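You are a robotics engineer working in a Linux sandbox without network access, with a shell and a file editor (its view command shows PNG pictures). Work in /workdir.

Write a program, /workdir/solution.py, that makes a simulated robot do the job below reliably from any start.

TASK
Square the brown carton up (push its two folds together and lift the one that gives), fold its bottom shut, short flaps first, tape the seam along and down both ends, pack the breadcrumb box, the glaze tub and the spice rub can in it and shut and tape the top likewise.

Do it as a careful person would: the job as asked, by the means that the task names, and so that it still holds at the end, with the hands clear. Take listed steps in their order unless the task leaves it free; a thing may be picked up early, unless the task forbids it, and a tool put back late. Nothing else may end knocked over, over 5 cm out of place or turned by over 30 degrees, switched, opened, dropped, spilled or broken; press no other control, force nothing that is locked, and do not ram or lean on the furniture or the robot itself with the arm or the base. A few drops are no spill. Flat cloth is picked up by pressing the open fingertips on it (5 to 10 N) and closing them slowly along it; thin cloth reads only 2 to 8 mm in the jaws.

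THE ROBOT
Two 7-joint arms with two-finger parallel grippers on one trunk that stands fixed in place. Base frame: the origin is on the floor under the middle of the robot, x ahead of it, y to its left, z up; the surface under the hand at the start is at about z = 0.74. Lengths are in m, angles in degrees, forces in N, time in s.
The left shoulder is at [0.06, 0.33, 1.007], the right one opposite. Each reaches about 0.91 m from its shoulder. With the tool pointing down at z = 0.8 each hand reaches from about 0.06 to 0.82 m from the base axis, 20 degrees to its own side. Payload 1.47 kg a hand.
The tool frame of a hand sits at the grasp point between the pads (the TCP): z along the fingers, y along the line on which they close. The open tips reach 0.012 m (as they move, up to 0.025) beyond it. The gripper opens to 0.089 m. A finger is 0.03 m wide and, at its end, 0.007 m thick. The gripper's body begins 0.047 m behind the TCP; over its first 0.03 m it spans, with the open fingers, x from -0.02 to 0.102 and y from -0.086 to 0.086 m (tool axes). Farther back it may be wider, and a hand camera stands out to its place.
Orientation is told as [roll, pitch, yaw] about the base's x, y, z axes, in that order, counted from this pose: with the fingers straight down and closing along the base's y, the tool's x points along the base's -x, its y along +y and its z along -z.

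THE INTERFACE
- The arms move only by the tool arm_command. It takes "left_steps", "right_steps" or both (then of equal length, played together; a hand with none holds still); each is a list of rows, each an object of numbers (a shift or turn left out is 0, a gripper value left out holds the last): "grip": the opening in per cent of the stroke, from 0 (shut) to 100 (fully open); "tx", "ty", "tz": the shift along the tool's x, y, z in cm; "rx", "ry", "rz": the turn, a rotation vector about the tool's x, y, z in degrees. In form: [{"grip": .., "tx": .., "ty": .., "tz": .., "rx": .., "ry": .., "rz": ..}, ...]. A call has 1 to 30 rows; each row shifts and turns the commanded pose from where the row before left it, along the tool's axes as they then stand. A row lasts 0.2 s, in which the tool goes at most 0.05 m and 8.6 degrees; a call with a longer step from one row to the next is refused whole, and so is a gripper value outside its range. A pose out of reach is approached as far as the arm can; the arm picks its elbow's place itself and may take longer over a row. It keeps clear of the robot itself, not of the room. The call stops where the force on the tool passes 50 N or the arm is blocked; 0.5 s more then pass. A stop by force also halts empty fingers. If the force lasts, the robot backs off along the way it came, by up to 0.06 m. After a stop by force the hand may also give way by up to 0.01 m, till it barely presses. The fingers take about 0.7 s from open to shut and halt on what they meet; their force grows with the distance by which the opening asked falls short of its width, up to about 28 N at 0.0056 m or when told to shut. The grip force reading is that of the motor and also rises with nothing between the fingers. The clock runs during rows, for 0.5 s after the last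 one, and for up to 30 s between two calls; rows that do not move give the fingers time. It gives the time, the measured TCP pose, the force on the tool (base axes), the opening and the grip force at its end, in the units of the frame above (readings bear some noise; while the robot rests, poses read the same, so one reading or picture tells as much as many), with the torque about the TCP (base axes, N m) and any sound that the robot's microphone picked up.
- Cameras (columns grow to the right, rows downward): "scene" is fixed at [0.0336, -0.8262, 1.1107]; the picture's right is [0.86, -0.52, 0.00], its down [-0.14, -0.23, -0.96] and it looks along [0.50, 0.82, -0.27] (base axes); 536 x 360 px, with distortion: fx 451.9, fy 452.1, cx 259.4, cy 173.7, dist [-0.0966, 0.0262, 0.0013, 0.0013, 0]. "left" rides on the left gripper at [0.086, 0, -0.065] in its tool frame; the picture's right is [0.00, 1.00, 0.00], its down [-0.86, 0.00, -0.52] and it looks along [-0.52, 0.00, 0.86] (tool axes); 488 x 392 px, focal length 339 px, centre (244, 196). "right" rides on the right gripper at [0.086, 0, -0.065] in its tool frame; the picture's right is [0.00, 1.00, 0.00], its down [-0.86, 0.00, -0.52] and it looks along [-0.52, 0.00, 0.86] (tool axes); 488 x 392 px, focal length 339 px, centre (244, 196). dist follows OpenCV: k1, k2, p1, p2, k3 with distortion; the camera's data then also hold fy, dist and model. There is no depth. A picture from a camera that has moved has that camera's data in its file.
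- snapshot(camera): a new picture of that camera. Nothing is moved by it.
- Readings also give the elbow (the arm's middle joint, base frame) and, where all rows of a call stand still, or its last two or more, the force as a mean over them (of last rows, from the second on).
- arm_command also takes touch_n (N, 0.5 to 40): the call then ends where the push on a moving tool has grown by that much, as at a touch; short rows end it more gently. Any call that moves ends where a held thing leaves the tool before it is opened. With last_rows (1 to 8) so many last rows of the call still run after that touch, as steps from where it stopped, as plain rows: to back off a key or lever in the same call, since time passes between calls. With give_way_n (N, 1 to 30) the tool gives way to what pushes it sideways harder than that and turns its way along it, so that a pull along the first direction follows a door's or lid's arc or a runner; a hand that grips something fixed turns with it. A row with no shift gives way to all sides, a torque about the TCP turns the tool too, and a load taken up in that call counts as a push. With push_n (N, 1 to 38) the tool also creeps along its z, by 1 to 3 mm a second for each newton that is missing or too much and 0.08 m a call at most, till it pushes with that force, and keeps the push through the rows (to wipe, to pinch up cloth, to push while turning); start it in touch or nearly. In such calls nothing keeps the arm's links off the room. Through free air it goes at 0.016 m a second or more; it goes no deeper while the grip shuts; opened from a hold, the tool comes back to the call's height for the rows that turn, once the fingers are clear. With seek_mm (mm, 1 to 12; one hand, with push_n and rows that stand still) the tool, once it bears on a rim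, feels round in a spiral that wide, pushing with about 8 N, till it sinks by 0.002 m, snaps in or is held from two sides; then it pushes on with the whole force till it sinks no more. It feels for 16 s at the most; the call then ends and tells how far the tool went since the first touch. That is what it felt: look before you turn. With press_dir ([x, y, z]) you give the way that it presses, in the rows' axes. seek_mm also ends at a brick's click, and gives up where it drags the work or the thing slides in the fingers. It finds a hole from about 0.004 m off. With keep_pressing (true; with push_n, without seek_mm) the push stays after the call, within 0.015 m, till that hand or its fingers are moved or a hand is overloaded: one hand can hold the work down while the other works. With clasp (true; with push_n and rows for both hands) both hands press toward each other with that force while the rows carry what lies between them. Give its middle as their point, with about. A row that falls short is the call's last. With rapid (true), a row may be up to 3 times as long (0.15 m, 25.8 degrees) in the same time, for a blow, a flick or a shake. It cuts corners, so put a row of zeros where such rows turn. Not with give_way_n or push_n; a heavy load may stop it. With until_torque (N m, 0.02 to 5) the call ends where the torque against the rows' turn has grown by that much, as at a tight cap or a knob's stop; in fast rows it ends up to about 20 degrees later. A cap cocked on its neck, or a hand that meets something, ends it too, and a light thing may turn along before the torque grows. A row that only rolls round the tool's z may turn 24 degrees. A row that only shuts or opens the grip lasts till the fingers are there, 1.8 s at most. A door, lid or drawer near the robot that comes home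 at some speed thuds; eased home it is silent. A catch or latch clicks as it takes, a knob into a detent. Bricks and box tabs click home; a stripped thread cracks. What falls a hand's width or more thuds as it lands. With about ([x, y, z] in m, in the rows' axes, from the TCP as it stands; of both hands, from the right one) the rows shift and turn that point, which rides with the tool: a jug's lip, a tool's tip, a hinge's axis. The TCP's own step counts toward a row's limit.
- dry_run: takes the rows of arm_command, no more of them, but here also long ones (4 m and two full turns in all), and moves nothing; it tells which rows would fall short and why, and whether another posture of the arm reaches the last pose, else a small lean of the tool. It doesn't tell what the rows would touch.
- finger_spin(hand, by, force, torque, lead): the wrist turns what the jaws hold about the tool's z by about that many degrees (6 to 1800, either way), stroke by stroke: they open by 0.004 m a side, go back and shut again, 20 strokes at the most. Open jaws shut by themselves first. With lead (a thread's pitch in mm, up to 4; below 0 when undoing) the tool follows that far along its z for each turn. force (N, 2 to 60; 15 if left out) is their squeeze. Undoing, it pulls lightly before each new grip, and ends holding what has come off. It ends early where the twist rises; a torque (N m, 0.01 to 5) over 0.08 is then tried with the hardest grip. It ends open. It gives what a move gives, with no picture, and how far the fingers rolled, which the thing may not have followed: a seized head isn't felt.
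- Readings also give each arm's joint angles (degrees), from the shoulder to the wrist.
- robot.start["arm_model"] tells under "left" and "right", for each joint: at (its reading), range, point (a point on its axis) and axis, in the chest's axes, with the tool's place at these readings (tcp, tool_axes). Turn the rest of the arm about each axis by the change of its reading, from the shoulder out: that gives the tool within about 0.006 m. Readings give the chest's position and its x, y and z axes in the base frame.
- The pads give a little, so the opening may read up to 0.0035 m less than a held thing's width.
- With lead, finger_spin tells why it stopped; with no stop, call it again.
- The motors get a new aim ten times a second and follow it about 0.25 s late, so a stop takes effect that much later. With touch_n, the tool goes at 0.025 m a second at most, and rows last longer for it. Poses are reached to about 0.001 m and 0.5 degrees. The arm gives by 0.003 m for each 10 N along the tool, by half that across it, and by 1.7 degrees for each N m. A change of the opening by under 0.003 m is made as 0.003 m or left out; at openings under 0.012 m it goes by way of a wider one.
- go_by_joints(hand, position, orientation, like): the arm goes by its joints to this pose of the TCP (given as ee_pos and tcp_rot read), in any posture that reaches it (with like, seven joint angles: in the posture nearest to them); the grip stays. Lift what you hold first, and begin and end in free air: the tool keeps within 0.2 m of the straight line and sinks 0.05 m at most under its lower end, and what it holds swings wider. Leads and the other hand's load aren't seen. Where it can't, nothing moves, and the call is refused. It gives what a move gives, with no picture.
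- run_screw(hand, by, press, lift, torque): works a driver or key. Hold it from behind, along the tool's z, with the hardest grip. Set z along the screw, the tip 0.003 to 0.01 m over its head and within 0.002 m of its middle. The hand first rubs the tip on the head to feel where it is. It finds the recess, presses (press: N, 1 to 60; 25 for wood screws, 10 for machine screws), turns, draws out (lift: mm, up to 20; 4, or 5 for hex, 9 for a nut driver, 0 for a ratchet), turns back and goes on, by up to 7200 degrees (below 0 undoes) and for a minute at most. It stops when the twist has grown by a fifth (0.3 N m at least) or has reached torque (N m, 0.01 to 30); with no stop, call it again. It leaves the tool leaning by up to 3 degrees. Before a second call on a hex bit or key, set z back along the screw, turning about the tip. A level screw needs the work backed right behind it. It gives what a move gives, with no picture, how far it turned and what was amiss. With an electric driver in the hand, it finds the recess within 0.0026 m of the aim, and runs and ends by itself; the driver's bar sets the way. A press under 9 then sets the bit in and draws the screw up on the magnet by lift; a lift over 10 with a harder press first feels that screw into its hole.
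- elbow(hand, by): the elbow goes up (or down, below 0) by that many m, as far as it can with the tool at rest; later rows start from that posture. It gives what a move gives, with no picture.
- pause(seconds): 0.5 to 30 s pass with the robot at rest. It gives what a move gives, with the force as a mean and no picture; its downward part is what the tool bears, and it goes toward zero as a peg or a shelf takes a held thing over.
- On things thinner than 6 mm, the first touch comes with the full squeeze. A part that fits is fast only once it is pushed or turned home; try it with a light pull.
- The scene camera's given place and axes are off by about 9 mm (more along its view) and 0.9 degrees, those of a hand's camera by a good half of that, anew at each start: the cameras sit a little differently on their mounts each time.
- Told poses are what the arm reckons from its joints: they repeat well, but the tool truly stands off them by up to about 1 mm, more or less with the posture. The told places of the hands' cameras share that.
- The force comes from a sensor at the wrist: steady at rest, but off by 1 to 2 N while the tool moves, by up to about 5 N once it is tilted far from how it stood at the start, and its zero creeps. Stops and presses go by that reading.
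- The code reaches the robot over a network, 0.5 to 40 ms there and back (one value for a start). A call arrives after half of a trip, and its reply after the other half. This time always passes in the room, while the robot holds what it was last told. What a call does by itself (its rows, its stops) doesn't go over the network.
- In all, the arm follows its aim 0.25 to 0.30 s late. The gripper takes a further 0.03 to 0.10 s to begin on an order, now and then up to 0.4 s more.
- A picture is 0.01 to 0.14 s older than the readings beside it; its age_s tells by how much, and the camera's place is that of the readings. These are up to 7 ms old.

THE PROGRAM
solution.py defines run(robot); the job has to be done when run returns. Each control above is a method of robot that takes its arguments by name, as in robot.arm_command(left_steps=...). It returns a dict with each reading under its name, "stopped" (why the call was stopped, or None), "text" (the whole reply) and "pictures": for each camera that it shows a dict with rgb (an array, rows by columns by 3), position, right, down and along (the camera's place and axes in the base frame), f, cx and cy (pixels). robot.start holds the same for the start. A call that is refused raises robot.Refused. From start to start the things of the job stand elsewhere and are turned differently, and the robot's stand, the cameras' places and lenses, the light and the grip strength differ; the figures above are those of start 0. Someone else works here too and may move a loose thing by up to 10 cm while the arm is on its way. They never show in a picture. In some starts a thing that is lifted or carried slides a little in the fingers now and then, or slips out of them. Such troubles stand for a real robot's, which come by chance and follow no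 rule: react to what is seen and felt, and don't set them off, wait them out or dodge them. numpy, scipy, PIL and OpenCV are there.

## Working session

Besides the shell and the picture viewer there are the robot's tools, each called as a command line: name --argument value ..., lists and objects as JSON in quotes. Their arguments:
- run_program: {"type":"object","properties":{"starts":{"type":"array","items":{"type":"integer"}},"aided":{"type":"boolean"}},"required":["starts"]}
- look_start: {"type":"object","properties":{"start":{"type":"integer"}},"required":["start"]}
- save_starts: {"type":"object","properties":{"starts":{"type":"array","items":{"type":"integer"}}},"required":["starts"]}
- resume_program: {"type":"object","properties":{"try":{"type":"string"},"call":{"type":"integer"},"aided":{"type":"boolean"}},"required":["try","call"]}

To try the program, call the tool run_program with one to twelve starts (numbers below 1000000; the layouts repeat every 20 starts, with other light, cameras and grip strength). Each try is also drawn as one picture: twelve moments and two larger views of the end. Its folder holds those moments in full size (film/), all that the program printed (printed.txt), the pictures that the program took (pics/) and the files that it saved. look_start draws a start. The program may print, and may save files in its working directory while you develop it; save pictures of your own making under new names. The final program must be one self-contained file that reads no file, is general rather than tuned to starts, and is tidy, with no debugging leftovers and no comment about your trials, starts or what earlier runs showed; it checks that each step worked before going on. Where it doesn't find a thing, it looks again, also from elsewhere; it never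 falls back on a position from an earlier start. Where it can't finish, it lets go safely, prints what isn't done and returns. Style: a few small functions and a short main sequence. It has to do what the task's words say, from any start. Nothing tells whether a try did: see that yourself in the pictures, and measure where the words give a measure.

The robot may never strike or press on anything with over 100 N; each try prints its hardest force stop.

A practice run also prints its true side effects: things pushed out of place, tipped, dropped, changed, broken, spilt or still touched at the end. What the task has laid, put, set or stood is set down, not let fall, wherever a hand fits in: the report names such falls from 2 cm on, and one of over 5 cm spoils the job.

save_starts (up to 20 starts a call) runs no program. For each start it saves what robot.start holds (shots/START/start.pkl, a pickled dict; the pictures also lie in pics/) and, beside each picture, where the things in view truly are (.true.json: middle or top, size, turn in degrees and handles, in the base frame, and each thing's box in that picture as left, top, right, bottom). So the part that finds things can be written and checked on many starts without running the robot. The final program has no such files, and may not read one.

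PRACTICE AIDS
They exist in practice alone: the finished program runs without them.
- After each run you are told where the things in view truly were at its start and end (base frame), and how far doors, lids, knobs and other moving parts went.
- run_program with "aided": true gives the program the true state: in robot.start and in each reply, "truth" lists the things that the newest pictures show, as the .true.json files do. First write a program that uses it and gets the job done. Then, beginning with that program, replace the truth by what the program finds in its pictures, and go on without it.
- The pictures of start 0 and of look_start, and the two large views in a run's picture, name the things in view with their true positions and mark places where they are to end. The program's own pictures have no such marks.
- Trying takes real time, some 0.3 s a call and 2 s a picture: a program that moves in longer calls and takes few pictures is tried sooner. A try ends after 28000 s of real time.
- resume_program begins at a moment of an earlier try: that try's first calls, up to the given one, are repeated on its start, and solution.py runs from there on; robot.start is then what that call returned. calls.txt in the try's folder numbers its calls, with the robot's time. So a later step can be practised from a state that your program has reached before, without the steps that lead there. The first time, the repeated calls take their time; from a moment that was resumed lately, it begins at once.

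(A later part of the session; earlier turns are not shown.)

run_program --starts '[88,96,97,98,99,100,101,102,103,104,105,106]'

```text
start 88: the program ran to its end; ended at 891 s after 490 calls; force stops 0; side effects: none; picture: runs/086_start88/film.png
truly, at the start (base frame, m): breadcrumb box middle [0.497, 0.169, 0.76], turned 166.0 degrees; brown carton inside top [0.319, -0.048, 0.818], turned -67.0 degrees; glaze tub middle [0.51, 0.288, 0.761], turned 110.0 degrees; spice rub can middle [0.377, 0.236, 0.758], turned 2.0 degrees; brown carton back top flap middle [0.499, -0.135, 0.751], turned to 0.0 degrees (shut 90.0, open 0.0); brown carton right top flap middle [0.507, -0.164, 0.744], turned to -0.0 degrees (shut 90.0, open 0.0); brown carton back wall middle [0.417, -0.169, 0.751], turned to 178.0 degrees (shut 90.0, open 0.0); brown carton front top flap middle [0.442, 0.004, 0.742], turned to 0.0 degrees (shut 90.0, open 0.0); brown carton right wall middle [0.429, -0.197, 0.744], turned to 2.0 degrees (shut 90.0, open 0.0); brown carton left top flap middle [0.427, 0.03, 0.748], turned to 0.0 degrees (shut 90.0, open 0.0); carton leaflet middle [0.718, -0.013, 0.873], turned -91.0 degrees; brown carton left wall middle [0.348, -0.003, 0.748], turned to 2.0 degrees (shut 90.0, open 0.0); brown carton back bottom flap middle [0.335, -0.203, 0.751], turned to 0.0 degrees (shut 90.0, open 0.0); brown carton right bottom flap middle [0.351, -0.229, 0.744], turned to -0.0 degrees (shut 90.0, open 0.0); brown carton front bottom flap middle [0.278, -0.065, 0.742], turned to 0.0 degrees (shut 90.0, open 0.0); brown carton left bottom flap middle [0.27, -0.035, 0.748], turned to 0.0 degrees (shut 90.0, open 0.0)
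truly, at the end (base frame, m): brown carton middle [0.438, -0.129, 0.792], turned -158.0 degrees; brown carton back top flap middle [0.389, -0.025, 0.843], turned to 90.2 degrees (shut 90.0, open 0.0); brown carton left top flap middle [0.47, -0.034, 0.839], turned to 89.9 degrees (shut 90.0, open 0.0); brown carton front top flap middle [0.424, -0.094, 0.843], turned to 90.2 degrees (shut 90.0, open 0.0); brown carton right top flap middle [0.342, -0.084, 0.839], turned to 89.9 degrees (shut 90.0, open 0.0); brown carton back wall middle [0.374, 0.011, 0.792], turned to 92.4 degrees (shut 90.0, open 0.0); brown carton left wall middle [0.505, -0.018, 0.792], turned to 87.6 degrees (shut 90.0, open 0.0); red tape gun middle [0.494, -0.45, 0.769], turned 15.0 degrees; brown carton right wall middle [0.307, -0.1, 0.792], turned to 87.6 degrees (shut 90.0, open 0.0)
truly, parts that move: brown carton back top flap turns from 90 (shut) to 0 (open) degrees: 0 at the start, -46.2 to 90.3 on the way, 90.2 at the end; brown carton right top flap turns from 90 (shut) to 0 (open) degrees: -0 at the start, -0 to 124.9 on the way, 89.9 at the end; brown carton back wall turns from 90 (shut) to 0 (open) degrees: 178 at the start, 45 to 178 on the way, 92.4 at the end; brown carton front top flap turns from 90 (shut) to 0 (open) degrees: 0 at the start, -43.6 to 90.3 on the way, 90.2 at the end; brown carton right wall turns from 90 (shut) to 0 (open) degrees: 2 at the start, 2 to 135 on the way, 87.6 at the end; brown carton left top flap turns from 90 (shut) to 0 (open) degrees: 0 at the start, 0 to 123.4 on the way, 89.9 at the end; brown carton left wall turns from 90 (shut) to 0 (open) degrees: 2 at the start, 2 to 135.1 on the way, 87.6 at the end; brown carton back bottom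 flap turns from 90 (shut) to 0 (open) degrees: 0 at the start, -2.1 to 90.3 on the way, 90 at the end

start 96: the program ran to its end; ended at 861 s after 490 calls; force stops 0; side effects: none; picture: runs/086_start96/film.png
truly, at the start (base frame, m): brown carton middle [0.483, -0.009, 0.742], turned -88.0 degrees; breadcrumb box middle [0.511, 0.209, 0.76], turned -34.0 degrees; brown carton inside top [0.439, -0.01, 0.818], turned -88.0 degrees; glaze tub middle [0.304, 0.211, 0.761], turned 55.0 degrees; spice rub can middle [0.323, 0.093, 0.758], turned -46.0 degrees; brown carton back bottom flap middle [0.4, -0.161, 0.751], turned to 0.0 degrees (shut 90.0, open 0.0); brown carton back wall middle [0.489, -0.158, 0.751], turned to 178.0 degrees (shut 90.0, open 0.0); brown carton front bottom flap middle [0.394, -0.012, 0.742], turned to 0.0 degrees (shut 90.0, open 0.0); brown carton left bottom flap middle [0.397, 0.019, 0.748], turned to 0.0 degrees (shut 90.0, open 0.0); brown carton left wall middle [0.482, 0.022, 0.748], turned to 2.0 degrees (shut 90.0, open 0.0); brown carton back top flap middle [0.577, -0.155, 0.751], turned to 0.0 degrees (shut 90.0, open 0.0); brown carton front top flap middle [0.572, -0.005, 0.742], turned to 0.0 degrees (shut 90.0, open 0.0); brown carton left top flap middle [0.567, 0.025, 0.748], turned to 0.0 degrees (shut 90.0, open 0.0); carton leaflet middle [0.728, -0.11, 0.873], turned -85.0 degrees
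truly, at the end (base frame, m): brown carton middle [0.44, -0.137, 0.792], turned -160.0 degrees; brown carton back top flap middle [0.395, -0.031, 0.843], turned to 90.2 degrees (shut 90.0, open 0.0); brown carton left top flap middle [0.476, -0.044, 0.839], turned to 89.9 degrees (shut 90.0, open 0.0); brown carton front top flap middle [0.427, -0.101, 0.843], turned to 90.2 degrees (shut 90.0, open 0.0); brown carton right top flap middle [0.346, -0.089, 0.839], turned to 89.9 degrees (shut 90.0, open 0.0); brown carton back wall middle [0.382, 0.005, 0.792], turned to 92.3 degrees (shut 90.0, open 0.0); brown carton left wall middle [0.511, -0.029, 0.792], turned to 87.7 degrees (shut 90.0, open 0.0); brown carton right wall middle [0.311, -0.103, 0.792], turned to 87.7 degrees (shut 90.0, open 0.0)
truly, parts that move: brown carton back bottom flap turns from 90 (shut) to 0 (open) degrees: 0 at the start, -2.1 to 90.3 on the way, 90 at the end; brown carton back wall turns from 90 (shut) to 0 (open) degrees: 178 at the start, 45 to 178 on the way, 92.3 at the end; brown carton front bottom flap turns from 90 (shut) to 0 (open) degrees: 0 at the start, 0 to 90.3 on the way, 90 at the end; brown carton left bottom flap turns from 90 (shut) to 0 (open) degrees: 0 at the start, 0 to 131.5 on the way, 89.7 at the end; brown carton left wall turns from 90 (shut) to 0 (open) degrees: 2 at the start, 2 to 135.1 on the way, 87.7 at the end; brown carton back top flap turns from 90 (shut) to 0 (open) degrees: 0 at the start, -47.1 to 90.3 on the way, 90.2 at the end; brown carton front top flap turns from 90 (shut) to 0 (open) degrees: 0 at the start, -43.6 to 90.3 on the way, 90.2 at the end; brown carton left top flap turns from 90 (shut) to 0 (open) degrees: 0 at the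 start, 0 to 124 on the way, 89.9 at the end

start 97: the program ran to its end; ended at 893 s after 509 calls; force stops 0; side effects: none; picture: runs/086_start97/film.png
truly, at the start (base frame, m): brown carton middle [0.472, -0.002, 0.742], turned -80.0 degrees; breadcrumb box middle [0.511, 0.353, 0.76], turned 175.0 degrees; brown carton inside top [0.428, -0.01, 0.818], turned -80.0 degrees; glaze tub middle [0.699, 0.237, 0.761], turned 1.0 degrees; spice rub can middle [0.577, 0.175, 0.758], turned 57.0 degrees; brown carton left bottom flap middle [0.383, 0.012, 0.748], turned to 0.0 degrees (shut 90.0, open 0.0); brown carton front bottom flap middle [0.384, -0.018, 0.742], turned to 0.0 degrees (shut 90.0, open 0.0); brown carton left wall middle [0.466, 0.027, 0.748], turned to 2.0 degrees (shut 90.0, open 0.0); brown carton back bottom flap middle [0.411, -0.166, 0.751], turned to 0.0 degrees (shut 90.0, open 0.0); brown carton back wall middle [0.499, -0.15, 0.751], turned to 178.0 degrees (shut 90.0, open 0.0); brown carton right bottom flap middle [0.42, -0.195, 0.744], turned to -0.0 degrees (shut 90.0, open 0.0); brown carton right wall middle [0.504, -0.18, 0.744], turned to 2.0 degrees (shut 90.0, open 0.0); brown carton left top flap middle [0.55, 0.042, 0.748], turned to 0.0 degrees (shut 90.0, open 0.0); brown carton front top flap middle [0.559, 0.013, 0.742], turned to 0.0 degrees (shut 90.0, open 0.0); brown carton back top flap middle [0.586, -0.134, 0.751], turned to 0.0 degrees (shut 90.0, open 0.0); brown carton right top flap middle [0.587, -0.164, 0.744], turned to -0.0 degrees (shut 90.0, open 0.0)
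truly, at the end (base frame, m): brown carton middle [0.503, -0.184, 0.792], turned -171.0 degrees; brown carton back top flap middle [0.479, -0.071, 0.843], turned to 90.2 degrees (shut 90.0, open 0.0); brown carton right top flap middle [0.42, -0.117, 0.839], turned to 89.9 degrees (shut 90.0, open 0.0); brown carton left top flap middle [0.557, -0.099, 0.839], turned to 89.9 degrees (shut 90.0, open 0.0); brown carton front top flap middle [0.497, -0.146, 0.843], turned to 90.2 degrees (shut 90.0, open 0.0); brown carton back wall middle [0.474, -0.033, 0.792], turned to 92.5 degrees (shut 90.0, open 0.0); brown carton right wall middle [0.383, -0.125, 0.792], turned to 87.5 degrees (shut 90.0, open 0.0); brown carton left wall middle [0.594, -0.092, 0.792], turned to 87.5 degrees (shut 90.0, open 0.0)
truly, parts that move: brown carton left bottom flap turns from 90 (shut) to 0 (open) degrees: 0 at the start, 0 to 131.1 on the way, 89.7 at the end; brown carton front bottom flap turns from 90 (shut) to 0 (open) degrees: 0 at the start, 0 to 90.3 on the way, 90 at the end; brown carton left wall turns from 90 (shut) to 0 (open) degrees: 2 at the start, 2 to 135 on the way, 87.5 at the end; brown carton back bottom flap turns from 90 (shut) to 0 (open) degrees: 0 at the start, -2.1 to 90.3 on the way, 90 at the end; brown carton back wall turns from 90 (shut) to 0 (open) degrees: 178 at the start, 45 to 178 on the way, 92.5 at the end; brown carton right bottom flap turns from 90 (shut) to 0 (open) degrees: -0 at the start, -0 to 134.1 on the way, 89.7 at the end; brown carton right wall turns from 90 (shut) to 0 (open) degrees: 2 at the start, 2 to 135 on the way, 87.5 at the end; brown carton left top flap turns from 90 (shut) to 0 (open) degrees: 0 at the start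, 0 to 123.3 on the way, 89.9 at the end

start 98: the program ran to its end; ended at 944 s after 520 calls; force stops 0; side effects: none; picture: runs/086_start98/film.png
truly, at the start (base frame, m): brown carton middle [0.447, -0.071, 0.742], turned -105.0 degrees; breadcrumb box middle [0.314, 0.137, 0.76], turned -82.0 degrees; brown carton inside top [0.404, -0.06, 0.818], turned -105.0 degrees; glaze tub middle [0.437, 0.143, 0.761], turned -179.0 degrees; spice rub can middle [0.356, 0.241, 0.758], turned -142.0 degrees; brown carton left wall middle [0.454, -0.042, 0.748], turned to 2.0 degrees (shut 90.0, open 0.0); brown carton back wall middle [0.408, -0.216, 0.751], turned to 178.0 degrees (shut 90.0, open 0.0); brown carton left top flap middle [0.536, -0.064, 0.748], turned to 0.0 degrees (shut 90.0, open 0.0); brown carton front top flap middle [0.533, -0.094, 0.742], turned to 0.0 degrees (shut 90.0, open 0.0); brown carton back top flap middle [0.494, -0.239, 0.751], turned to 0.0 degrees (shut 90.0, open 0.0); brown carton left bottom flap middle [0.372, -0.02, 0.748], turned to 0.0 degrees (shut 90.0, open 0.0); brown carton front bottom flap middle [0.361, -0.048, 0.742], turned to 0.0 degrees (shut 90.0, open 0.0); brown carton back bottom flap middle [0.323, -0.193, 0.751], turned to 0.0 degrees (shut 90.0, open 0.0); brown carton right wall middle [0.401, -0.245, 0.744], turned to 2.0 degrees (shut 90.0, open 0.0); brown carton right top flap middle [0.483, -0.267, 0.744], turned to -0.0 degrees (shut 90.0, open 0.0); brown carton right bottom flap middle [0.319, -0.223, 0.744], turned to -0.0 degrees (shut 90.0, open 0.0)
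truly, at the end (base frame, m): brown carton middle [0.45, -0.149, 0.792], turned -162.0 degrees; brown carton back top flap middle [0.409, -0.041, 0.843], turned to 90.2 degrees (shut 90.0, open 0.0); brown carton left top flap middle [0.49, -0.057, 0.839], turned to 89.9 degrees (shut 90.0, open 0.0); brown carton front top flap middle [0.439, -0.113, 0.843], turned to 90.2 degrees (shut 90.0, open 0.0); brown carton right top flap middle [0.358, -0.097, 0.839], turned to 89.9 degrees (shut 90.0, open 0.0); brown carton back wall middle [0.397, -0.005, 0.792], turned to 92.4 degrees (shut 90.0, open 0.0); brown carton left wall middle [0.525, -0.044, 0.792], turned to 87.6 degrees (shut 90.0, open 0.0); brown carton right wall middle [0.322, -0.11, 0.792], turned to 87.6 degrees (shut 90.0, open 0.0); red tape gun middle [0.463, -0.48, 0.769], turned 11.0 degrees
truly, parts that move: brown carton left wall turns from 90 (shut) to 0 (open) degrees: 2 at the start, 2 to 135.1 on the way, 87.6 at the end; brown carton back wall turns from 90 (shut) to 0 (open) degrees: 178 at the start, 45 to 178 on the way, 92.4 at the end; brown carton left top flap turns from 90 (shut) to 0 (open) degrees: 0 at the start, 0 to 123.4 on the way, 89.9 at the end; brown carton front top flap turns from 90 (shut) to 0 (open) degrees: 0 at the start, -43.6 to 90.3 on the way, 90.2 at the end; brown carton back top flap turns from 90 (shut) to 0 (open) degrees: 0 at the start, -45.3 to 90.3 on the way, 90.2 at the end; brown carton left bottom flap turns from 90 (shut) to 0 (open) degrees: 0 at the start, 0 to 131.1 on the way, 89.7 at the end; brown carton front bottom flap turns from 90 (shut) to 0 (open) degrees: 0 at the start, 0 to 90.3 on the way, 90 at the end; brown carton back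 bottom flap turns from 90 (shut) to 0 (open) degrees: 0 at the start, -2 to 90.3 on the way, 90 at the end
Broke off: a thing slipped out of the left hand.
Trying to pack the spice rub can: the spice rub can is not in the carton.

start 99: the program ran to its end; ended at 572 s after 350 calls; force stops 0; side effects: none; picture: runs/086_start99/film.png
truly, at the start (base frame, m): brown carton middle [0.535, 0.067, 0.742], turned -82.0 degrees; breadcrumb box middle [0.544, 0.357, 0.76], turned -170.0 degrees; brown carton inside top [0.491, 0.06, 0.818], turned -82.0 degrees; glaze tub middle [0.369, 0.251, 0.761], turned -141.0 degrees; spice rub can middle [0.487, 0.272, 0.758], turned 171.0 degrees; brown carton back bottom flap middle [0.469, -0.094, 0.751], turned to 0.0 degrees (shut 90.0, open 0.0); brown carton right bottom flap middle [0.477, -0.123, 0.744], turned to -0.0 degrees (shut 90.0, open 0.0); brown carton back wall middle [0.556, -0.082, 0.751], turned to 178.0 degrees (shut 90.0, open 0.0); brown carton front bottom flap middle [0.448, 0.054, 0.742], turned to 0.0 degrees (shut 90.0, open 0.0); brown carton left bottom flap middle [0.447, 0.085, 0.748], turned to 0.0 degrees (shut 90.0, open 0.0); brown carton back top flap middle [0.644, -0.069, 0.751], turned to 0.0 degrees (shut 90.0, open 0.0); brown carton left wall middle [0.531, 0.097, 0.748], turned to 2.0 degrees (shut 90.0, open 0.0); brown carton right top flap middle [0.645, -0.1, 0.744], turned to -0.0 degrees (shut 90.0, open 0.0); red tape gun middle [0.486, -0.299, 0.769], turned 14.0 degrees; brown carton front top flap middle [0.623, 0.079, 0.742], turned to 0.0 degrees (shut 90.0, open 0.0); brown carton left top flap middle [0.615, 0.108, 0.748], turned to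 0.0 degrees (shut 90.0, open 0.0)
truly, at the end (base frame, m): brown carton middle [0.429, -0.119, 0.866], turned -138.0 degrees; breadcrumb box middle [0.544, 0.357, 0.76], turned -170.0 degrees; brown carton inside top [0.481, -0.177, 0.911], turned -138.0 degrees; glaze tub middle [0.369, 0.251, 0.761], turned -141.0 degrees; spice rub can middle [0.487, 0.272, 0.758], turned 171.0 degrees; brown carton front bottom flap middle [0.446, -0.138, 0.946], turned to 41.2 degrees (shut 90.0, open 0.0); brown carton left bottom flap middle [0.532, -0.131, 0.916], turned to 85.9 degrees (shut 90.0, open 0.0); brown carton back bottom flap middle [0.525, -0.226, 0.953], turned to 17.2 degrees (shut 90.0, open 0.0); brown carton right bottom flap middle [0.429, -0.222, 0.915], turned to 86.2 degrees (shut 90.0, open 0.0); brown carton left wall middle [0.56, -0.105, 0.866], turned to 90.1 degrees (shut 90.0, open 0.0); brown carton right wall middle [0.401, -0.248, 0.866], turned to 90.1 degrees (shut 90.0, open 0.0); brown carton front top flap middle [0.429, -0.119, 0.778], turned to -0.7 degrees (shut 90.0, open 0.0); brown carton back wall middle [0.532, -0.234, 0.866], turned to 89.9 degrees (shut 90.0, open 0.0); brown carton left top flap middle [0.56, -0.105, 0.781], turned to 0.2 degrees (shut 90.0, open 0.0); brown carton right top flap middle [0.401, -0.248, 0.781], turned to -0.3 degrees (shut 90.0, open 0.0); brown carton back top flap middle [0.528, -0.229, 0.777], turned to 8.4 degrees (shut 90.0, open 0.0)
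truly, parts that move: brown carton back bottom flap turns from 90 (shut) to 0 (open) degrees: 0 at the start, -2.2 to 38.8 on the way, 17.2 at the end; brown carton right bottom flap turns from 90 (shut) to 0 (open) degrees: -0 at the start, -0 to 129.6 on the way, 86.2 at the end; brown carton back wall turns from 90 (shut) to 0 (open) degrees: 178 at the start, 45 to 178 on the way, 89.9 at the end; brown carton front bottom flap turns from 90 (shut) to 0 (open) degrees: 0 at the start, 0 to 73 on the way, 41.2 at the end; brown carton left bottom flap turns from 90 (shut) to 0 (open) degrees: 0 at the start, 0 to 134.9 on the way, 85.9 at the end; brown carton back top flap turns from 90 (shut) to 0 (open) degrees: 0 at the start, 0 to 18.5 on the way, 8.4 at the end; brown carton left wall turns from 90 (shut) to 0 (open) degrees: 2 at the start, 2 to 135.1 on the way, 90.1 at the end; brown carton right top flap turns from 90 (shut) to 0 (open) degrees: -0 at the start, -0.3 to -0 on the way, -0.3 at the end
Trying to tape the bottom: the left hand felt nothing to press on.
Trying to tape the bottom: the hands did not get to the tape gun.
Trying to tape the bottom: the right arm has no posture for its next path.
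Trying to tape the bottom: the left arm has no posture for its next path.
Trying to tape the bottom: the right arm has no posture for its next path.
Not done: tape the bottom; put the tape gun back; lay the carton over; stand it top up; spread the top's long flaps; pack the breadcrumb box; pack the glaze tub; pack the spice rub can; raise the top's long flaps; fold the top's short flaps; turn the top's seam to the tape gun; fold the top's long flaps; tape the top; put the tape gun back

start 100: the program ran to its end; ended at 946 s after 519 calls; force stops 0; side effects: none; picture: runs/086_start100/film.png
truly, at the start (base frame, m): brown carton middle [0.364, -0.026, 0.742], turned -80.0 degrees; breadcrumb box middle [0.248, 0.148, 0.76], turned 167.0 degrees; brown carton inside top [0.32, -0.034, 0.818], turned -80.0 degrees; glaze tub middle [0.482, 0.167, 0.761], turned 135.0 degrees; spice rub can middle [0.387, 0.211, 0.758], turned 71.0 degrees; brown carton back top flap middle [0.477, -0.159, 0.751], turned to 0.0 degrees (shut 90.0, open 0.0); brown carton back wall middle [0.39, -0.174, 0.751], turned to 178.0 degrees (shut 90.0, open 0.0); brown carton back bottom flap middle [0.302, -0.189, 0.751], turned to 0.0 degrees (shut 90.0, open 0.0); brown carton front top flap middle [0.452, -0.011, 0.742], turned to 0.0 degrees (shut 90.0, open 0.0); brown carton left top flap middle [0.443, 0.018, 0.748], turned to 0.0 degrees (shut 90.0, open 0.0); brown carton left wall middle [0.359, 0.004, 0.748], turned to 2.0 degrees (shut 90.0, open 0.0); carton leaflet middle [0.703, -0.194, 0.873], turned -90.0 degrees; brown carton front bottom flap middle [0.277, -0.041, 0.742], turned to 0.0 degrees (shut 90.0, open 0.0); brown carton left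 bottom flap middle [0.275, -0.011, 0.748], turned to 0.0 degrees (shut 90.0, open 0.0); red tape gun middle [0.405, -0.457, 0.769], turned 36.0 degrees
truly, at the end (base frame, m): brown carton middle [0.424, -0.112, 0.792], turned -155.0 degrees; brown carton back top flap middle [0.369, -0.01, 0.843], turned to 90.2 degrees (shut 90.0, open 0.0); brown carton left top flap middle [0.451, -0.016, 0.839], turned to 89.9 degrees (shut 90.0, open 0.0); brown carton front top flap middle [0.407, -0.077, 0.843], turned to 90.2 degrees (shut 90.0, open 0.0); brown carton right top flap middle [0.325, -0.072, 0.839], turned to 89.9 degrees (shut 90.0, open 0.0); brown carton back wall middle [0.353, 0.024, 0.792], turned to 92.5 degrees (shut 90.0, open 0.0); brown carton left wall middle [0.485, 0.002, 0.792], turned to 87.5 degrees (shut 90.0, open 0.0); red tape gun middle [0.405, -0.452, 0.769], turned 37.0 degrees; brown carton right wall middle [0.291, -0.089, 0.792], turned to 87.5 degrees (shut 90.0, open 0.0)
truly, parts that move: brown carton back top flap turns from 90 (shut) to 0 (open) degrees: 0 at the start, -45.7 to 90.3 on the way, 90.2 at the end; brown carton back wall turns from 90 (shut) to 0 (open) degrees: 178 at the start, 45 to 178 on the way, 92.5 at the end; brown carton back bottom flap turns from 90 (shut) to 0 (open) degrees: 0 at the start, -2 to 90.3 on the way, 90 at the end; brown carton front top flap turns from 90 (shut) to 0 (open) degrees: 0 at the start, -46 to 90.3 on the way, 90.2 at the end; brown carton left top flap turns from 90 (shut) to 0 (open) degrees: 0 at the start, 0 to 124 on the way, 89.9 at the end; brown carton left wall turns from 90 (shut) to 0 (open) degrees: 2 at the start, 2 to 135.1 on the way, 87.5 at the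 end; brown carton front bottom flap turns from 90 (shut) to 0 (open) degrees: 0 at the start, 0 to 90.3 on the way, 90 at the end; brown carton left bottom flap turns from 90 (shut) to 0 (open) degrees: 0 at the start, 0 to 125.5 on the way, 89.7 at the end

start 101: the program ran to its end; ended at 960 s after 561 calls; force stops 0; side effects: none; picture: runs/086_start101/film.png
truly, at the start (base frame, m): brown carton middle [0.456, -0.073, 0.742], turned -72.0 degrees; breadcrumb box middle [0.473, 0.095, 0.76], turned 10.0 degrees; brown carton inside top [0.413, -0.087, 0.818], turned -72.0 degrees; glaze tub middle [0.627, 0.359, 0.761], turned 16.0 degrees; spice rub can middle [0.363, 0.247, 0.758], turned 9.0 degrees; brown carton back wall middle [0.502, -0.216, 0.751], turned to 178.0 degrees (shut 90.0, open 0.0); brown carton back bottom flap middle [0.418, -0.243, 0.751], turned to 0.0 degrees (shut 90.0, open 0.0); brown carton left wall middle [0.446, -0.045, 0.748], turned to 2.0 degrees (shut 90.0, open 0.0); brown carton front bottom flap middle [0.371, -0.101, 0.742], turned to 0.0 degrees (shut 90.0, open 0.0); brown carton left bottom flap middle [0.366, -0.071, 0.748], turned to 0.0 degrees (shut 90.0, open 0.0); brown carton right wall middle [0.512, -0.245, 0.744], turned to 2.0 degrees (shut 90.0, open 0.0); brown carton right bottom flap middle [0.431, -0.271, 0.744], turned to -0.0 degrees (shut 90.0, open 0.0); brown carton back top flap middle [0.587, -0.188, 0.751], turned to 0.0 degrees (shut 90.0, open 0.0); brown carton left top flap middle [0.527, -0.018, 0.748], turned to 0.0 degrees (shut 90.0, open 0.0); brown carton front top flap middle [0.54, -0.046, 0.742], turned to 0.0 degrees (shut 90.0, open 0.0);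 carton leaflet middle [0.724, -0.024, 0.873], turned -75.0 degrees
truly, at the end (base frame, m): brown carton middle [0.455, -0.152, 0.792], turned -163.0 degrees; brown carton back top flap middle [0.415, -0.043, 0.843], turned to 90.2 degrees (shut 90.0, open 0.0); brown carton left top flap middle [0.496, -0.06, 0.839], turned to 89.9 degrees (shut 90.0, open 0.0); brown carton right top flap middle [0.363, -0.098, 0.839], turned to 89.9 degrees (shut 90.0, open 0.0); brown carton front top flap middle [0.444, -0.115, 0.843], turned to 90.2 degrees (shut 90.0, open 0.0); brown carton back wall middle [0.404, -0.007, 0.792], turned to 92.5 degrees (shut 90.0, open 0.0); brown carton left wall middle [0.532, -0.047, 0.792], turned to 87.5 degrees (shut 90.0, open 0.0); red tape gun middle [0.508, -0.4, 0.769], turned 25.0 degrees; brown carton right wall middle [0.327, -0.111, 0.792], turned to 87.5 degrees (shut 90.0, open 0.0)
truly, parts that move: brown carton back wall turns from 90 (shut) to 0 (open) degrees: 178 at the start, 45 to 178 on the way, 92.5 at the end; brown carton back bottom flap turns from 90 (shut) to 0 (open) degrees: 0 at the start, -2.2 to 90.3 on the way, 90 at the end; brown carton left wall turns from 90 (shut) to 0 (open) degrees: 2 at the start, 2 to 135.1 on the way, 87.5 at the end; brown carton front bottom flap turns from 90 (shut) to 0 (open) degrees: 0 at the start, 0 to 90.3 on the way, 90 at the end; brown carton left bottom flap turns from 90 (shut) to 0 (open) degrees: 0 at the start, 0 to 132.7 on the way, 89.7 at the end; brown carton right wall turns from 90 (shut) to 0 (open) degrees: 2 at the start, 2 to 135 on the way, 87.5 at the end; brown carton right bottom flap turns from 90 (shut) to 0 (open) degrees: -0 at the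 start, -0 to 134.5 on the way, 89.7 at the end; brown carton back top flap turns from 90 (shut) to 0 (open) degrees: 0 at the start, -43.9 to 90.3 on the way, 90.2 at the end
Broke off: a thing slipped out of the left hand.
Trying to pack the glaze tub: the glaze tub is not in the carton.

start 102: the program ran to its end; ended at 943 s after 528 calls; force stops 0; side effects: none; picture: runs/086_start102/film.png
truly, at the start (base frame, m): brown carton middle [0.318, -0.088, 0.742], turned -79.0 degrees; breadcrumb box middle [0.269, 0.131, 0.76], turned -114.0 degrees; brown carton inside top [0.274, -0.096, 0.818], turned -79.0 degrees; glaze tub middle [0.442, 0.134, 0.761], turned 12.0 degrees; spice rub can middle [0.429, 0.243, 0.758], turned -160.0 degrees; brown carton back top flap middle [0.433, -0.218, 0.751], turned to 0.0 degrees (shut 90.0, open 0.0); brown carton front top flap middle [0.405, -0.071, 0.742], turned to 0.0 degrees (shut 90.0, open 0.0); brown carton left top flap middle [0.395, -0.042, 0.748], turned to 0.0 degrees (shut 90.0, open 0.0); brown carton back wall middle [0.346, -0.235, 0.751], turned to 178.0 degrees (shut 90.0, open 0.0); brown carton left wall middle [0.312, -0.058, 0.748], turned to 2.0 degrees (shut 90.0, open 0.0); carton leaflet middle [0.693, -0.057, 0.873], turned -84.0 degrees; brown carton back bottom flap middle [0.259, -0.252, 0.751], turned to 0.0 degrees (shut 90.0, open 0.0); brown carton front bottom flap middle [0.23, -0.105, 0.742], turned to 0.0 degrees (shut 90.0, open 0.0); brown carton left bottom flap middle [0.228, -0.075, 0.748], turned to 0.0 degrees (shut 90.0, open 0.0); red tape gun middle [0.508, -0.499, 0.769], turned -6.0 degrees
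truly, at the end (base frame, m): brown carton middle [0.416, -0.101, 0.792], turned -153.0 degrees; brown carton left top flap middle [0.441, -0.004, 0.839], turned to 89.9 degrees (shut 90.0, open 0.0); brown carton back top flap middle [0.359, -0.001, 0.843], turned to 90.2 degrees (shut 90.0, open 0.0); brown carton front top flap middle [0.399, -0.067, 0.843], turned to 90.2 degrees (shut 90.0, open 0.0); brown carton right top flap middle [0.317, -0.063, 0.839], turned to 89.9 degrees (shut 90.0, open 0.0); brown carton left wall middle [0.475, 0.014, 0.792], turned to 87.6 degrees (shut 90.0, open 0.0); brown carton back wall middle [0.342, 0.034, 0.792], turned to 92.4 degrees (shut 90.0, open 0.0); brown carton right wall middle [0.284, -0.082, 0.792], turned to 87.6 degrees (shut 90.0, open 0.0)
truly, parts that move: brown carton back top flap turns from 90 (shut) to 0 (open) degrees: 0 at the start, -46.8 to 90.3 on the way, 90.2 at the end; brown carton front top flap turns from 90 (shut) to 0 (open) degrees: 0 at the start, -43.7 to 90.3 on the way, 90.2 at the end; brown carton left top flap turns from 90 (shut) to 0 (open) degrees: 0 at the start, 0 to 123 on the way, 89.9 at the end; brown carton back wall turns from 90 (shut) to 0 (open) degrees: 178 at the start, 45 to 178 on the way, 92.4 at the end; brown carton left wall turns from 90 (shut) to 0 (open) degrees: 2 at the start, 2 to 135.1 on the way, 87.6 at the end; brown carton back bottom flap turns from 90 (shut) to 0 (open) degrees: 0 at the start, -2.1 to 90.3 on the way, 90 at the end; brown carton front bottom flap turns from 90 (shut) to 0 (open) degrees: 0 at the start, 0 to 90.3 on the way, 90 at the end; brown carton left bottom flap turns from 90 (shut) to 0 (open) degrees: 0 at the start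, 0 to 132.8 on the way, 89.7 at the end
Broke off: a thing slipped out of the left hand.
Trying to pack the glaze tub: the glaze tub is not in the carton.

start 103: the program ran to its end; ended at 888 s after 508 calls; force stops 0; side effects: none; picture: runs/086_start103/film.png
truly, at the start (base frame, m): brown carton middle [0.42, -0.078, 0.742], turned -77.0 degrees; breadcrumb box middle [0.414, 0.238, 0.76], turned -94.0 degrees; brown carton inside top [0.377, -0.088, 0.818], turned -77.0 degrees; glaze tub middle [0.397, 0.092, 0.761], turned -76.0 degrees; spice rub can middle [0.599, 0.102, 0.758], turned -159.0 degrees; brown carton back wall middle [0.455, -0.224, 0.751], turned to 178.0 degrees (shut 90.0, open 0.0); brown carton back bottom flap middle [0.368, -0.244, 0.751], turned to 0.0 degrees (shut 90.0, open 0.0); brown carton right wall middle [0.462, -0.253, 0.744], turned to 2.0 degrees (shut 90.0, open 0.0); brown carton left top flap middle [0.496, -0.029, 0.748], turned to 0.0 degrees (shut 90.0, open 0.0); brown carton back top flap middle [0.541, -0.203, 0.751], turned to 0.0 degrees (shut 90.0, open 0.0); brown carton right bottom flap middle [0.379, -0.272, 0.744], turned to -0.0 degrees (shut 90.0, open 0.0); brown carton left wall middle [0.414, -0.048, 0.748], turned to 2.0 degrees (shut 90.0, open 0.0); brown carton right top flap middle [0.544, -0.234, 0.744], turned to -0.0 degrees (shut 90.0, open 0.0); brown carton front bottom flap middle [0.334, -0.098, 0.742], turned to 0.0 degrees (shut 90.0, open 0.0); brown carton left bottom flap middle [0.331, -0.068, 0.748], turned to 0.0 degrees (shut 90.0, open 0.0); brown carton front top flap middle [0.507, -0.057, 0.742], turned to 0.0 degrees (shut 90.0, open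 0.0)
truly, at the end (base frame, m): brown carton middle [0.504, -0.183, 0.792], turned -171.0 degrees; brown carton back top flap middle [0.479, -0.07, 0.843], turned to 90.2 degrees (shut 90.0, open 0.0); brown carton right top flap middle [0.421, -0.117, 0.839], turned to 89.9 degrees (shut 90.0, open 0.0); brown carton left top flap middle [0.557, -0.099, 0.839], turned to 89.9 degrees (shut 90.0, open 0.0); brown carton front top flap middle [0.498, -0.146, 0.843], turned to 90.2 degrees (shut 90.0, open 0.0); brown carton back wall middle [0.473, -0.033, 0.792], turned to 92.5 degrees (shut 90.0, open 0.0); brown carton right wall middle [0.383, -0.125, 0.792], turned to 87.5 degrees (shut 90.0, open 0.0); brown carton left wall middle [0.594, -0.091, 0.792], turned to 87.5 degrees (shut 90.0, open 0.0); red tape gun middle [0.512, -0.46, 0.769], turned -7.0 degrees
truly, parts that move: brown carton back wall turns from 90 (shut) to 0 (open) degrees: 178 at the start, 45 to 178 on the way, 92.5 at the end; brown carton back bottom flap turns from 90 (shut) to 0 (open) degrees: 0 at the start, -1.9 to 90.3 on the way, 90 at the end; brown carton right wall turns from 90 (shut) to 0 (open) degrees: 2 at the start, 2 to 135 on the way, 87.5 at the end; brown carton left top flap turns from 90 (shut) to 0 (open) degrees: 0 at the start, 0 to 122.6 on the way, 89.9 at the end; brown carton back top flap turns from 90 (shut) to 0 (open) degrees: 0 at the start, -43.5 to 90.3 on the way, 90.2 at the end; brown carton right bottom flap turns from 90 (shut) to 0 (open) degrees: -0 at the start, -0 to 128.6 on the way, 89.7 at the end; brown carton left wall turns from 90 (shut) to 0 (open) degrees: 2 at the start, 2 to 135 on the way, 87.5 at the end; brown carton right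 top flap turns from 90 (shut) to 0 (open) degrees: -0 at the start, -0 to 123.8 on the way, 89.9 at the end

start 104: the program ran to its end; ended at 908 s after 509 calls; force stops 0; side effects: none; picture: runs/086_start104/film.png
truly, at the start (base frame, m): breadcrumb box middle [0.519, 0.403, 0.76], turned 174.0 degrees; brown carton inside top [0.377, 0.047, 0.818], turned -96.0 degrees; glaze tub middle [0.533, 0.195, 0.761], turned 77.0 degrees; spice rub can middle [0.376, 0.39, 0.758], turned 138.0 degrees; brown carton back top flap middle [0.495, -0.116, 0.751], turned to 0.0 degrees (shut 90.0, open 0.0); brown carton back wall middle [0.406, -0.107, 0.751], turned to 178.0 degrees (shut 90.0, open 0.0); brown carton front top flap middle [0.509, 0.033, 0.742], turned to 0.0 degrees (shut 90.0, open 0.0); brown carton left top flap middle [0.509, 0.064, 0.748], turned to 0.0 degrees (shut 90.0, open 0.0); brown carton left wall middle [0.424, 0.072, 0.748], turned to 2.0 degrees (shut 90.0, open 0.0); brown carton back bottom flap middle [0.318, -0.098, 0.751], turned to 0.0 degrees (shut 90.0, open 0.0); brown carton front bottom flap middle [0.333, 0.051, 0.742], turned to 0.0 degrees (shut 90.0, open 0.0); brown carton left bottom flap middle [0.34, 0.081, 0.748], turned to 0.0 degrees (shut 90.0, open 0.0); carton leaflet middle [0.795, -0.094, 0.873], turned -91.0 degrees; red tape gun middle [0.52, -0.402, 0.769], turned -1.0 degrees
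truly, at the end (base frame, m): brown carton middle [0.498, -0.185, 0.792], turned -171.0 degrees; brown carton back top flap middle [0.474, -0.072, 0.843], turned to 90.2 degrees (shut 90.0, open 0.0); brown carton right top flap middle [0.415, -0.119, 0.839], turned to 89.9 degrees (shut 90.0, open 0.0); brown carton left top flap middle [0.551, -0.1, 0.839], turned to 89.9 degrees (shut 90.0, open 0.0); brown carton front top flap middle [0.492, -0.147, 0.843], turned to 90.2 degrees (shut 90.0, open 0.0); brown carton back wall middle [0.468, -0.034, 0.792], turned to 92.5 degrees (shut 90.0, open 0.0); brown carton right wall middle [0.378, -0.127, 0.792], turned to 87.5 degrees (shut 90.0, open 0.0); red tape gun middle [0.526, -0.399, 0.769], turned -1.0 degrees; brown carton left wall middle [0.589, -0.093, 0.792], turned to 87.5 degrees (shut 90.0, open 0.0)
truly, parts that move: brown carton back top flap turns from 90 (shut) to 0 (open) degrees: 0 at the start, -47.4 to 90.3 on the way, 90.2 at the end; brown carton back wall turns from 90 (shut) to 0 (open) degrees: 178 at the start, 45 to 178 on the way, 92.5 at the end; brown carton front top flap turns from 90 (shut) to 0 (open) degrees: 0 at the start, -44.3 to 90.3 on the way, 90.2 at the end; brown carton left top flap turns from 90 (shut) to 0 (open) degrees: 0 at the start, 0 to 123.6 on the way, 89.9 at the end; brown carton left wall turns from 90 (shut) to 0 (open) degrees: 2 at the start, 2 to 135.1 on the way, 87.5 at the end; brown carton back bottom flap turns from 90 (shut) to 0 (open) degrees: 0 at the start, -2.1 to 90.3 on the way, 90 at the end; brown carton front bottom flap turns from 90 (shut) to 0 (open) degrees: 0 at the start, 0 to 90.3 on the way, 90 at the end; brown carton left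 bottom flap turns from 90 (shut) to 0 (open) degrees: 0 at the start, 0 to 136.1 on the way, 89.7 at the end

start 105: the program ran to its end; ended at 936 s after 534 calls; force stops 0; side effects: none; picture: runs/086_start105/film.png
truly, at the start (base frame, m): breadcrumb box middle [0.388, 0.125, 0.76], turned -124.0 degrees; brown carton inside top [0.385, -0.073, 0.818], turned -90.0 degrees; glaze tub middle [0.491, 0.086, 0.761], turned 125.0 degrees; spice rub can middle [0.599, 0.223, 0.758], turned -80.0 degrees; brown carton back wall middle [0.43, -0.223, 0.751], turned to 178.0 degrees (shut 90.0, open 0.0); brown carton back top flap middle [0.519, -0.223, 0.751], turned to 0.0 degrees (shut 90.0, open 0.0); brown carton back bottom flap middle [0.341, -0.223, 0.751], turned to 0.0 degrees (shut 90.0, open 0.0); brown carton front top flap middle [0.519, -0.073, 0.742], turned to 0.0 degrees (shut 90.0, open 0.0); brown carton left wall middle [0.43, -0.043, 0.748], turned to 2.0 degrees (shut 90.0, open 0.0); brown carton left top flap middle [0.515, -0.043, 0.748], turned to 0.0 degrees (shut 90.0, open 0.0); brown carton front bottom flap middle [0.341, -0.073, 0.742], turned to 0.0 degrees (shut 90.0, open 0.0); brown carton left bottom flap middle [0.345, -0.043, 0.748], turned to 0.0 degrees (shut 90.0, open 0.0); carton leaflet middle [0.734, -0.148, 0.873], turned -90.0 degrees; red tape gun middle [0.459, -0.484, 0.769], turned 10.0 degrees
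truly, at the end (base frame, m): brown carton middle [0.447, -0.149, 0.792], turned -162.0 degrees; brown carton back top flap middle [0.406, -0.041, 0.843], turned to 90.3 degrees (shut 90.0, open 0.0); brown carton left top flap middle [0.486, -0.057, 0.839], turned to 90.0 degrees (shut 90.0, open 0.0); brown carton front top flap middle [0.435, -0.113, 0.843], turned to 90.2 degrees (shut 90.0, open 0.0); brown carton right top flap middle [0.355, -0.097, 0.839], turned to 90.0 degrees (shut 90.0, open 0.0); brown carton back wall middle [0.394, -0.005, 0.792], turned to 92.4 degrees (shut 90.0, open 0.0); brown carton left wall middle [0.522, -0.044, 0.792], turned to 87.6 degrees (shut 90.0, open 0.0); brown carton right wall middle [0.319, -0.11, 0.792], turned to 87.6 degrees (shut 90.0, open 0.0); red tape gun middle [0.466, -0.483, 0.769], turned 11.0 degrees
truly, parts that move: brown carton back wall turns from 90 (shut) to 0 (open) degrees: 178 at the start, 45 to 178 on the way, 92.4 at the end; brown carton back top flap turns from 90 (shut) to 0 (open) degrees: 0 at the start, -45 to 90.3 on the way, 90.3 at the end; brown carton back bottom flap turns from 90 (shut) to 0 (open) degrees: 0 at the start, -2 to 90.3 on the way, 90 at the end; brown carton front top flap turns from 90 (shut) to 0 (open) degrees: 0 at the start, -44.4 to 90.3 on the way, 90.2 at the end; brown carton left wall turns from 90 (shut) to 0 (open) degrees: 2 at the start, 2 to 135.1 on the way, 87.6 at the end; brown carton left top flap turns from 90 (shut) to 0 (open) degrees: 0 at the start, 0 to 121.6 on the way, 90 at the end; brown carton front bottom flap turns from 90 (shut) to 0 (open) degrees: 0 at the start, 0 to 90.3 on the way, 90 at the end; brown carton left bottom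 flap turns from 90 (shut) to 0 (open) degrees: 0 at the start, 0 to 131.9 on the way, 89.7 at the end

start 106: the program ran to its end; ended at 904 s after 523 calls; force stops 0; side effects: none; picture: runs/086_start106/film.png
truly, at the start (base frame, m): brown carton middle [0.486, -0.054, 0.742], turned -78.0 degrees; breadcrumb box middle [0.473, 0.236, 0.76], turned -7.0 degrees; brown carton inside top [0.442, -0.064, 0.818], turned -78.0 degrees; glaze tub middle [0.356, 0.104, 0.761], turned -39.0 degrees; spice rub can middle [0.574, 0.255, 0.758], turned 149.0 degrees; brown carton back bottom flap middle [0.431, -0.22, 0.751], turned to 0.0 degrees (shut 90.0, open 0.0); brown carton back wall middle [0.518, -0.201, 0.751], turned to 178.0 degrees (shut 90.0, open 0.0); brown carton front bottom flap middle [0.399, -0.073, 0.742], turned to 0.0 degrees (shut 90.0, open 0.0); brown carton left bottom flap middle [0.397, -0.043, 0.748], turned to 0.0 degrees (shut 90.0, open 0.0); brown carton right bottom flap middle [0.441, -0.248, 0.744], turned to -0.0 degrees (shut 90.0, open 0.0); brown carton left wall middle [0.48, -0.025, 0.748], turned to 2.0 degrees (shut 90.0, open 0.0); brown carton right wall middle [0.524, -0.23, 0.744], turned to 2.0 degrees (shut 90.0, open 0.0); brown carton back top flap middle [0.605, -0.182, 0.751], turned to 0.0 degrees (shut 90.0, open 0.0); brown carton front top flap middle [0.573, -0.035, 0.742], turned to 0.0 degrees (shut 90.0, open 0.0); brown carton left top flap middle [0.562, -0.007, 0.748], turned to 0.0 degrees (shut 90.0, open 0.0); brown carton right top flap middle [0.607, -0.212, 0.744], turned to -0.0 degrees (shut 90.0, open 0.0)
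truly, at the end (base frame, m): brown carton middle [0.465, -0.177, 0.792], turned -167.0 degrees; brown carton back top flap middle [0.433, -0.066, 0.843], turned to 90.2 degrees (shut 90.0, open 0.0); brown carton left top flap middle [0.512, -0.088, 0.839], turned to 89.9 degrees (shut 90.0, open 0.0); brown carton right top flap middle [0.377, -0.117, 0.839], turned to 89.9 degrees (shut 90.0, open 0.0); brown carton front top flap middle [0.456, -0.14, 0.843], turned to 90.2 degrees (shut 90.0, open 0.0); brown carton back wall middle [0.424, -0.029, 0.792], turned to 92.3 degrees (shut 90.0, open 0.0); brown carton left wall middle [0.548, -0.078, 0.792], turned to 87.7 degrees (shut 90.0, open 0.0); red tape gun middle [0.458, -0.413, 0.769], turned 18.0 degrees; brown carton right wall middle [0.34, -0.127, 0.792], turned to 87.7 degrees (shut 90.0, open 0.0)
truly, parts that move: brown carton back bottom flap turns from 90 (shut) to 0 (open) degrees: 0 at the start, -2.1 to 90.3 on the way, 90 at the end; brown carton back wall turns from 90 (shut) to 0 (open) degrees: 178 at the start, 45 to 178 on the way, 92.3 at the end; brown carton front bottom flap turns from 90 (shut) to 0 (open) degrees: 0 at the start, 0 to 90.3 on the way, 90 at the end; brown carton left bottom flap turns from 90 (shut) to 0 (open) degrees: 0 at the start, 0 to 123.3 on the way, 89.7 at the end; brown carton right bottom flap turns from 90 (shut) to 0 (open) degrees: -0 at the start, -0 to 153.5 on the way, 89.7 at the end; brown carton left wall turns from 90 (shut) to 0 (open) degrees: 2 at the start, 2 to 135.1 on the way, 87.7 at the end; brown carton right wall turns from 90 (shut) to 0 (open) degrees: 2 at the start, 2 to 135 on the way, 87.7 at the end; brown carton back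 top flap turns from 90 (shut) to 0 (open) degrees: 0 at the start, -47 to 90.3 on the way, 90.2 at the end
```

```bash
cd /workdir; S="88 96 97 98 100 101 102 103 104 105 106"; python3 dev/sheet.py tmp/a.png 4 0.7 $(for s in $S; do ls runs/086_start$s/film/11_*; done); python3 dev/sheet.py tmp/b.png 4 0.7 $(for s in $S; do ls runs/086_start$s/pics/*right.png | tail -1; done); ls runs/086_start99/pics | grep png | tr '\n' ' '; sed -n 236,272p src/7_steps.py; sed -n 438,558p src/7_steps.py
```

```text
000_left.png 000_right.png 000_scene.png 005_left.png 008_left.png 011_left.png 013_left.png 017_right.png 020_right.png 023_right.png 030_left.png 031_right.png 033_left.png 034_right.png 054_left.png 056_right.png 063_left.png 064_right.png 066_left.png 067_right.png 084_left.png 087_right.png 093_left.png 094_right.png 096_left.png 097_right.png 108_left.png 111_right.png 117_left.png 118_right.png 120_left.png 121_right.png 130_left.png 133_right.png 139_right.png 141_right.png 152_left.png 154_right.png 159_left.png 160_right.png 163_left.png 164_right.png 175_left.png 177_right.png 182_left.png 186_left.png 188_right.png 192_left.png 194_left.png 216_left.png 218_right.png 223_left.png 226_left.png 229_right.png 234_left.png 236_left.png 248_left.png 252_right.png 257_right.png 260_right.png 265_right.png 269_right.png 274_right.png 277_right.png 282_right.png 288_left.png 291_right.png 296_left.png 299_left.png 302_right.png 305_left.png 307_left.png 310_left.png 313_right.png 316_right.png 318_right.png 322_left.png 324_left.png 339_left.png 344_left.png 347_right.png 352_left.png 355_right.png 359_left.png 361_left.png 363_left.png 367_right.png 370_right.png 372_right.png 376_left.png 379_left.png 383_right.png 387_left.png 389_left.png 391_left.png         bend(scene.hands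, paths, 3)


def turn_seam(scene, end):
    swivel(scene, end, scene.taping_spot(end.leftmost))


def fold_long_flaps(scene, end):
    """Folds the left long flap while the right hand keeps the short ones down, then the right one."""
    hands = scene.hands

    def plan(place):
        hold = Pose(place.point(0, 0.03, end.height + SHORT_HINGE), frame(-Z, place.across))
        left, right = (edge_flap_path(place, end.height, hand, range(0, 89, 4)) for hand in HANDS)
        return {"left": [left[0].moved(Z * 0.02)] + left,
                "right": [hold.moved(Z * 0.04), hold, hold.at_height(end.clear), right[0].at_height(end.clear)] + right}

    left, right = plan(scene.approach(CARTON, plan, end.clear, grip={"left": 0, "right": 100})).values()
    with scene.making(end.shape(SET, ROOF)):
        free = hands.force("left")
        hands.move({"left": left[1:2], "right": right[1:2]}, step=0.008)
        hands.move({"left": left[1:18]}, step=0.015)
        hands.move({"right": right[2:3]})
        hands.move({"right": [right[3], right[4].moved(Z * 0.01)]}, grip=0)
        hands.move({"left": left[18:]}, step=0.015)
        hands.press("left", -Z, 10, 0.02, free)
        hands.move({"right": right[4:]}, step=0.015)
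        hands.wait(3)


# ---------------------------------------------------------------- packing

GRIPPER_BODY = np.vstack([block((-0.022, 0.022), (-0.078, 0.078), [-0.055]), block([0.11], (-0.04, 0.04), [-0.07]),
                          block([-0.04], (-0.03, 0.03), [-0.14])])


def hand_fits(scene, grasp):
# ---------------------------------------------------------------- taping

RIPS = {"up": 2, "half": 2, "on": 5, "down": 2}     # at least so often the tape is heard on each stretch


def hold_seam(scene, end):
    """Presses the long flaps shut with the left hand and tells where that leaves the seam."""
    def plan(place):
        return {"left": [seam_pose(place, end.top + 0.07)] + seam_path(place, end.top)}

    hands = scene.hands
    place = scene.approach(CARTON, plan, end.top + 0.1, grip=80)
    free = hands.force("left")
    hands.move({"left": [seam_pose(place, end.top + 0.008)]}, step=0.01)
    hands.press("left", -Z, 16, 0.02, free)
    hands.holding_down.add("left")
    seam, contrast = seam_line(scene.view("left"), place, end.top)
    if contrast > 0.1:      # else tape hides it, and then the flaps were flat and did not shift the carton
        scene.places[CARTON] = seam
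    return scene.places[CARTON]


def steady_carton(hands, place, end):
    """Moves the left hand from the seam to the edge of the top, where the tape gun passes it."""
    steady = steadying_pose(place, end.top)
    hands.move({"left": seam_path(place, end.top)[1:]}, step=0.03)
    hands.swing("left", [steady.moved(vec(0, 0.15, 0.08)), steady])
    hands.move({"left": [steady.moved(Z * 0.04), steady.moved(Z * 0.005)]}, step=0.025, grip=60)
    hands.press("left", -Z, 14, 0.025)


def lay_gun_down(scene, way):
    hands, home = scene.hands, gun_lift(scene.gun_home)[::-1]
    hands.move({"right": [*way, home[0], home[1].moved(Z * 0.03)]}, step=0.035)
    hands.move({"right": [*home[1:], home[-1].moved(-Z * 0.01)]}, touch_n=12)
    hands.release("right", 0.023)
    scene.places[GUN.name], scene.gun_home = scene.gun_home, None


def bring_gun(scene, place, end):
    """Brings the gun behind the carton; gives its way from there, corrected for how it sits in the fingers."""
    def plan(gun):
        return {"right": gun_lift(gun) + sum(legs.values(), []) + gun_lift(gun)[::-1]}

    hands, legs = scene.hands, taping_legs(place, end.top)
    gun = scene.approach(GUN.name, plan, TABLE + 0.15, grip=50)
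    hands.take("right", 0.017, 0.027)
    scene.gun_home = gun
    view, tool = scene.view("right"), hands.pose("right")
    hands.move({"right": gun_lift(gun) + legs["come"][:-1]}, step=0.035)
    sag = gun_sag(view, scene.view("right"), tool)
    if abs(sag) > 10:
        lay_gun_down(scene, legs["come"][:1])
        raise Trouble("the tape gun slid in the fingers")
    return taping_legs(place, end.top, sag)


def run_gun(scene, place, end, legs):
    """Rolls the gun up the far wall, along the seam and down the near wall, listening for the tape."""
    hands = scene.hands
    hands.move({"right": legs["come"][1:]}, step=0.02)
    free = hands.force("right")
    try:
        for name, push in (("up", place.along), ("half", -Z), ("on", -Z), ("down", -place.along)):
            way_out = {"on": legs["leave"][1:], "down": legs["leave"]}.get(name, legs["come"][1::-1])
            if name == "on":
                steady_carton(hands, place, end)
            hands.heard.clear()
            hands.press("right", push, 6.5, 0.04, free, give=0.001 if push[2] == 0 else 0.0004)
            start, pressed = legs[name][0], hands.pose("right")
            depth = (hands.aim["right"].p - start.p) @ push
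            hands.move({"right": [pose.moved(push * depth) for pose in legs[name][1:]]}, step=0.005)
            if hands.heard["rip"] < RIPS[name]:
                raise Trouble("the tape did not come off the roll")
            late = (pressed.p - start.p + (pressed.R - start.R) @ ROLLER) @ push - 0.007
            if name == "up" and late > 0.003:       # the carton stands nearer than it looked
                legs = {leg: [pose.moved(push * late) for pose in poses] for leg, poses in legs.items()}
        scene.taped[end.name] = True
    finally:
        if "right" in hands.carrying:
            hands.move({"right": way_out[:1]}, step=0.012)
            lay_gun_down(scene, way_out[1:])


def tape(scene, end):
    """Holds the long flaps shut with the left hand while the right one tapes them."""
    hands = scene.hands
    if not scene.taped.get(end.name):
        put_gun_back(scene)
        if end.name in scene.taped:     # a broken-off pass may have shifted the carton
            scene.find(end.shape(SET, ROOF), end.shape(*SHUT))
        scene.taped[end.name] = False
        place = hold_seam(scene, end)
        run_gun(scene, place, end, bring_gun(scene, place, end))
        hands.shift("left", Z * 0.05 - place.across * 0.03)
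        hands.holding_down.clear()
    scene.find(end.shape(*SHUT))


# ---------------------------------------------------------------- the job

JOB = [("look over the table", Scene.survey),
       ("square the carton", square),
       ("stand it bottom up", stand_up),
       ("fold the bottom's short flaps", fold_short_flaps, BOTTOM),
       ("turn the bottom's seam to the tape gun", turn_seam, BOTTOM),
       ("fold the bottom's long flaps", fold_long_flaps, BOTTOM),
       ("tape the bottom", tape, BOTTOM),
       ("put the tape gun back", put_gun_back),
       ("lay the carton over", lay_over),
       ("stand it top up", open_upward),
       ("spread the top's long flaps", spread_long_flaps),
       ("pack the breadcrumb box", pack, BOX, 0, (90, -90)),
       ("pack the glaze tub", pack, TUB, 0.066, (180,)),
       ("pack the spice rub can", pack, CAN, -0.066, (0,)),
       ("raise the top's long flaps", raise_long_flaps),
       ("fold the top's short flaps", fold_short_flaps, TOP),
       ("turn the top's seam to the tape gun", turn_seam, TOP),
       ("fold the top's long flaps", fold_long_flaps, TOP),
       ("tape the top", tape, TOP),
       ("put the tape gun back", put_gun_back)]
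```

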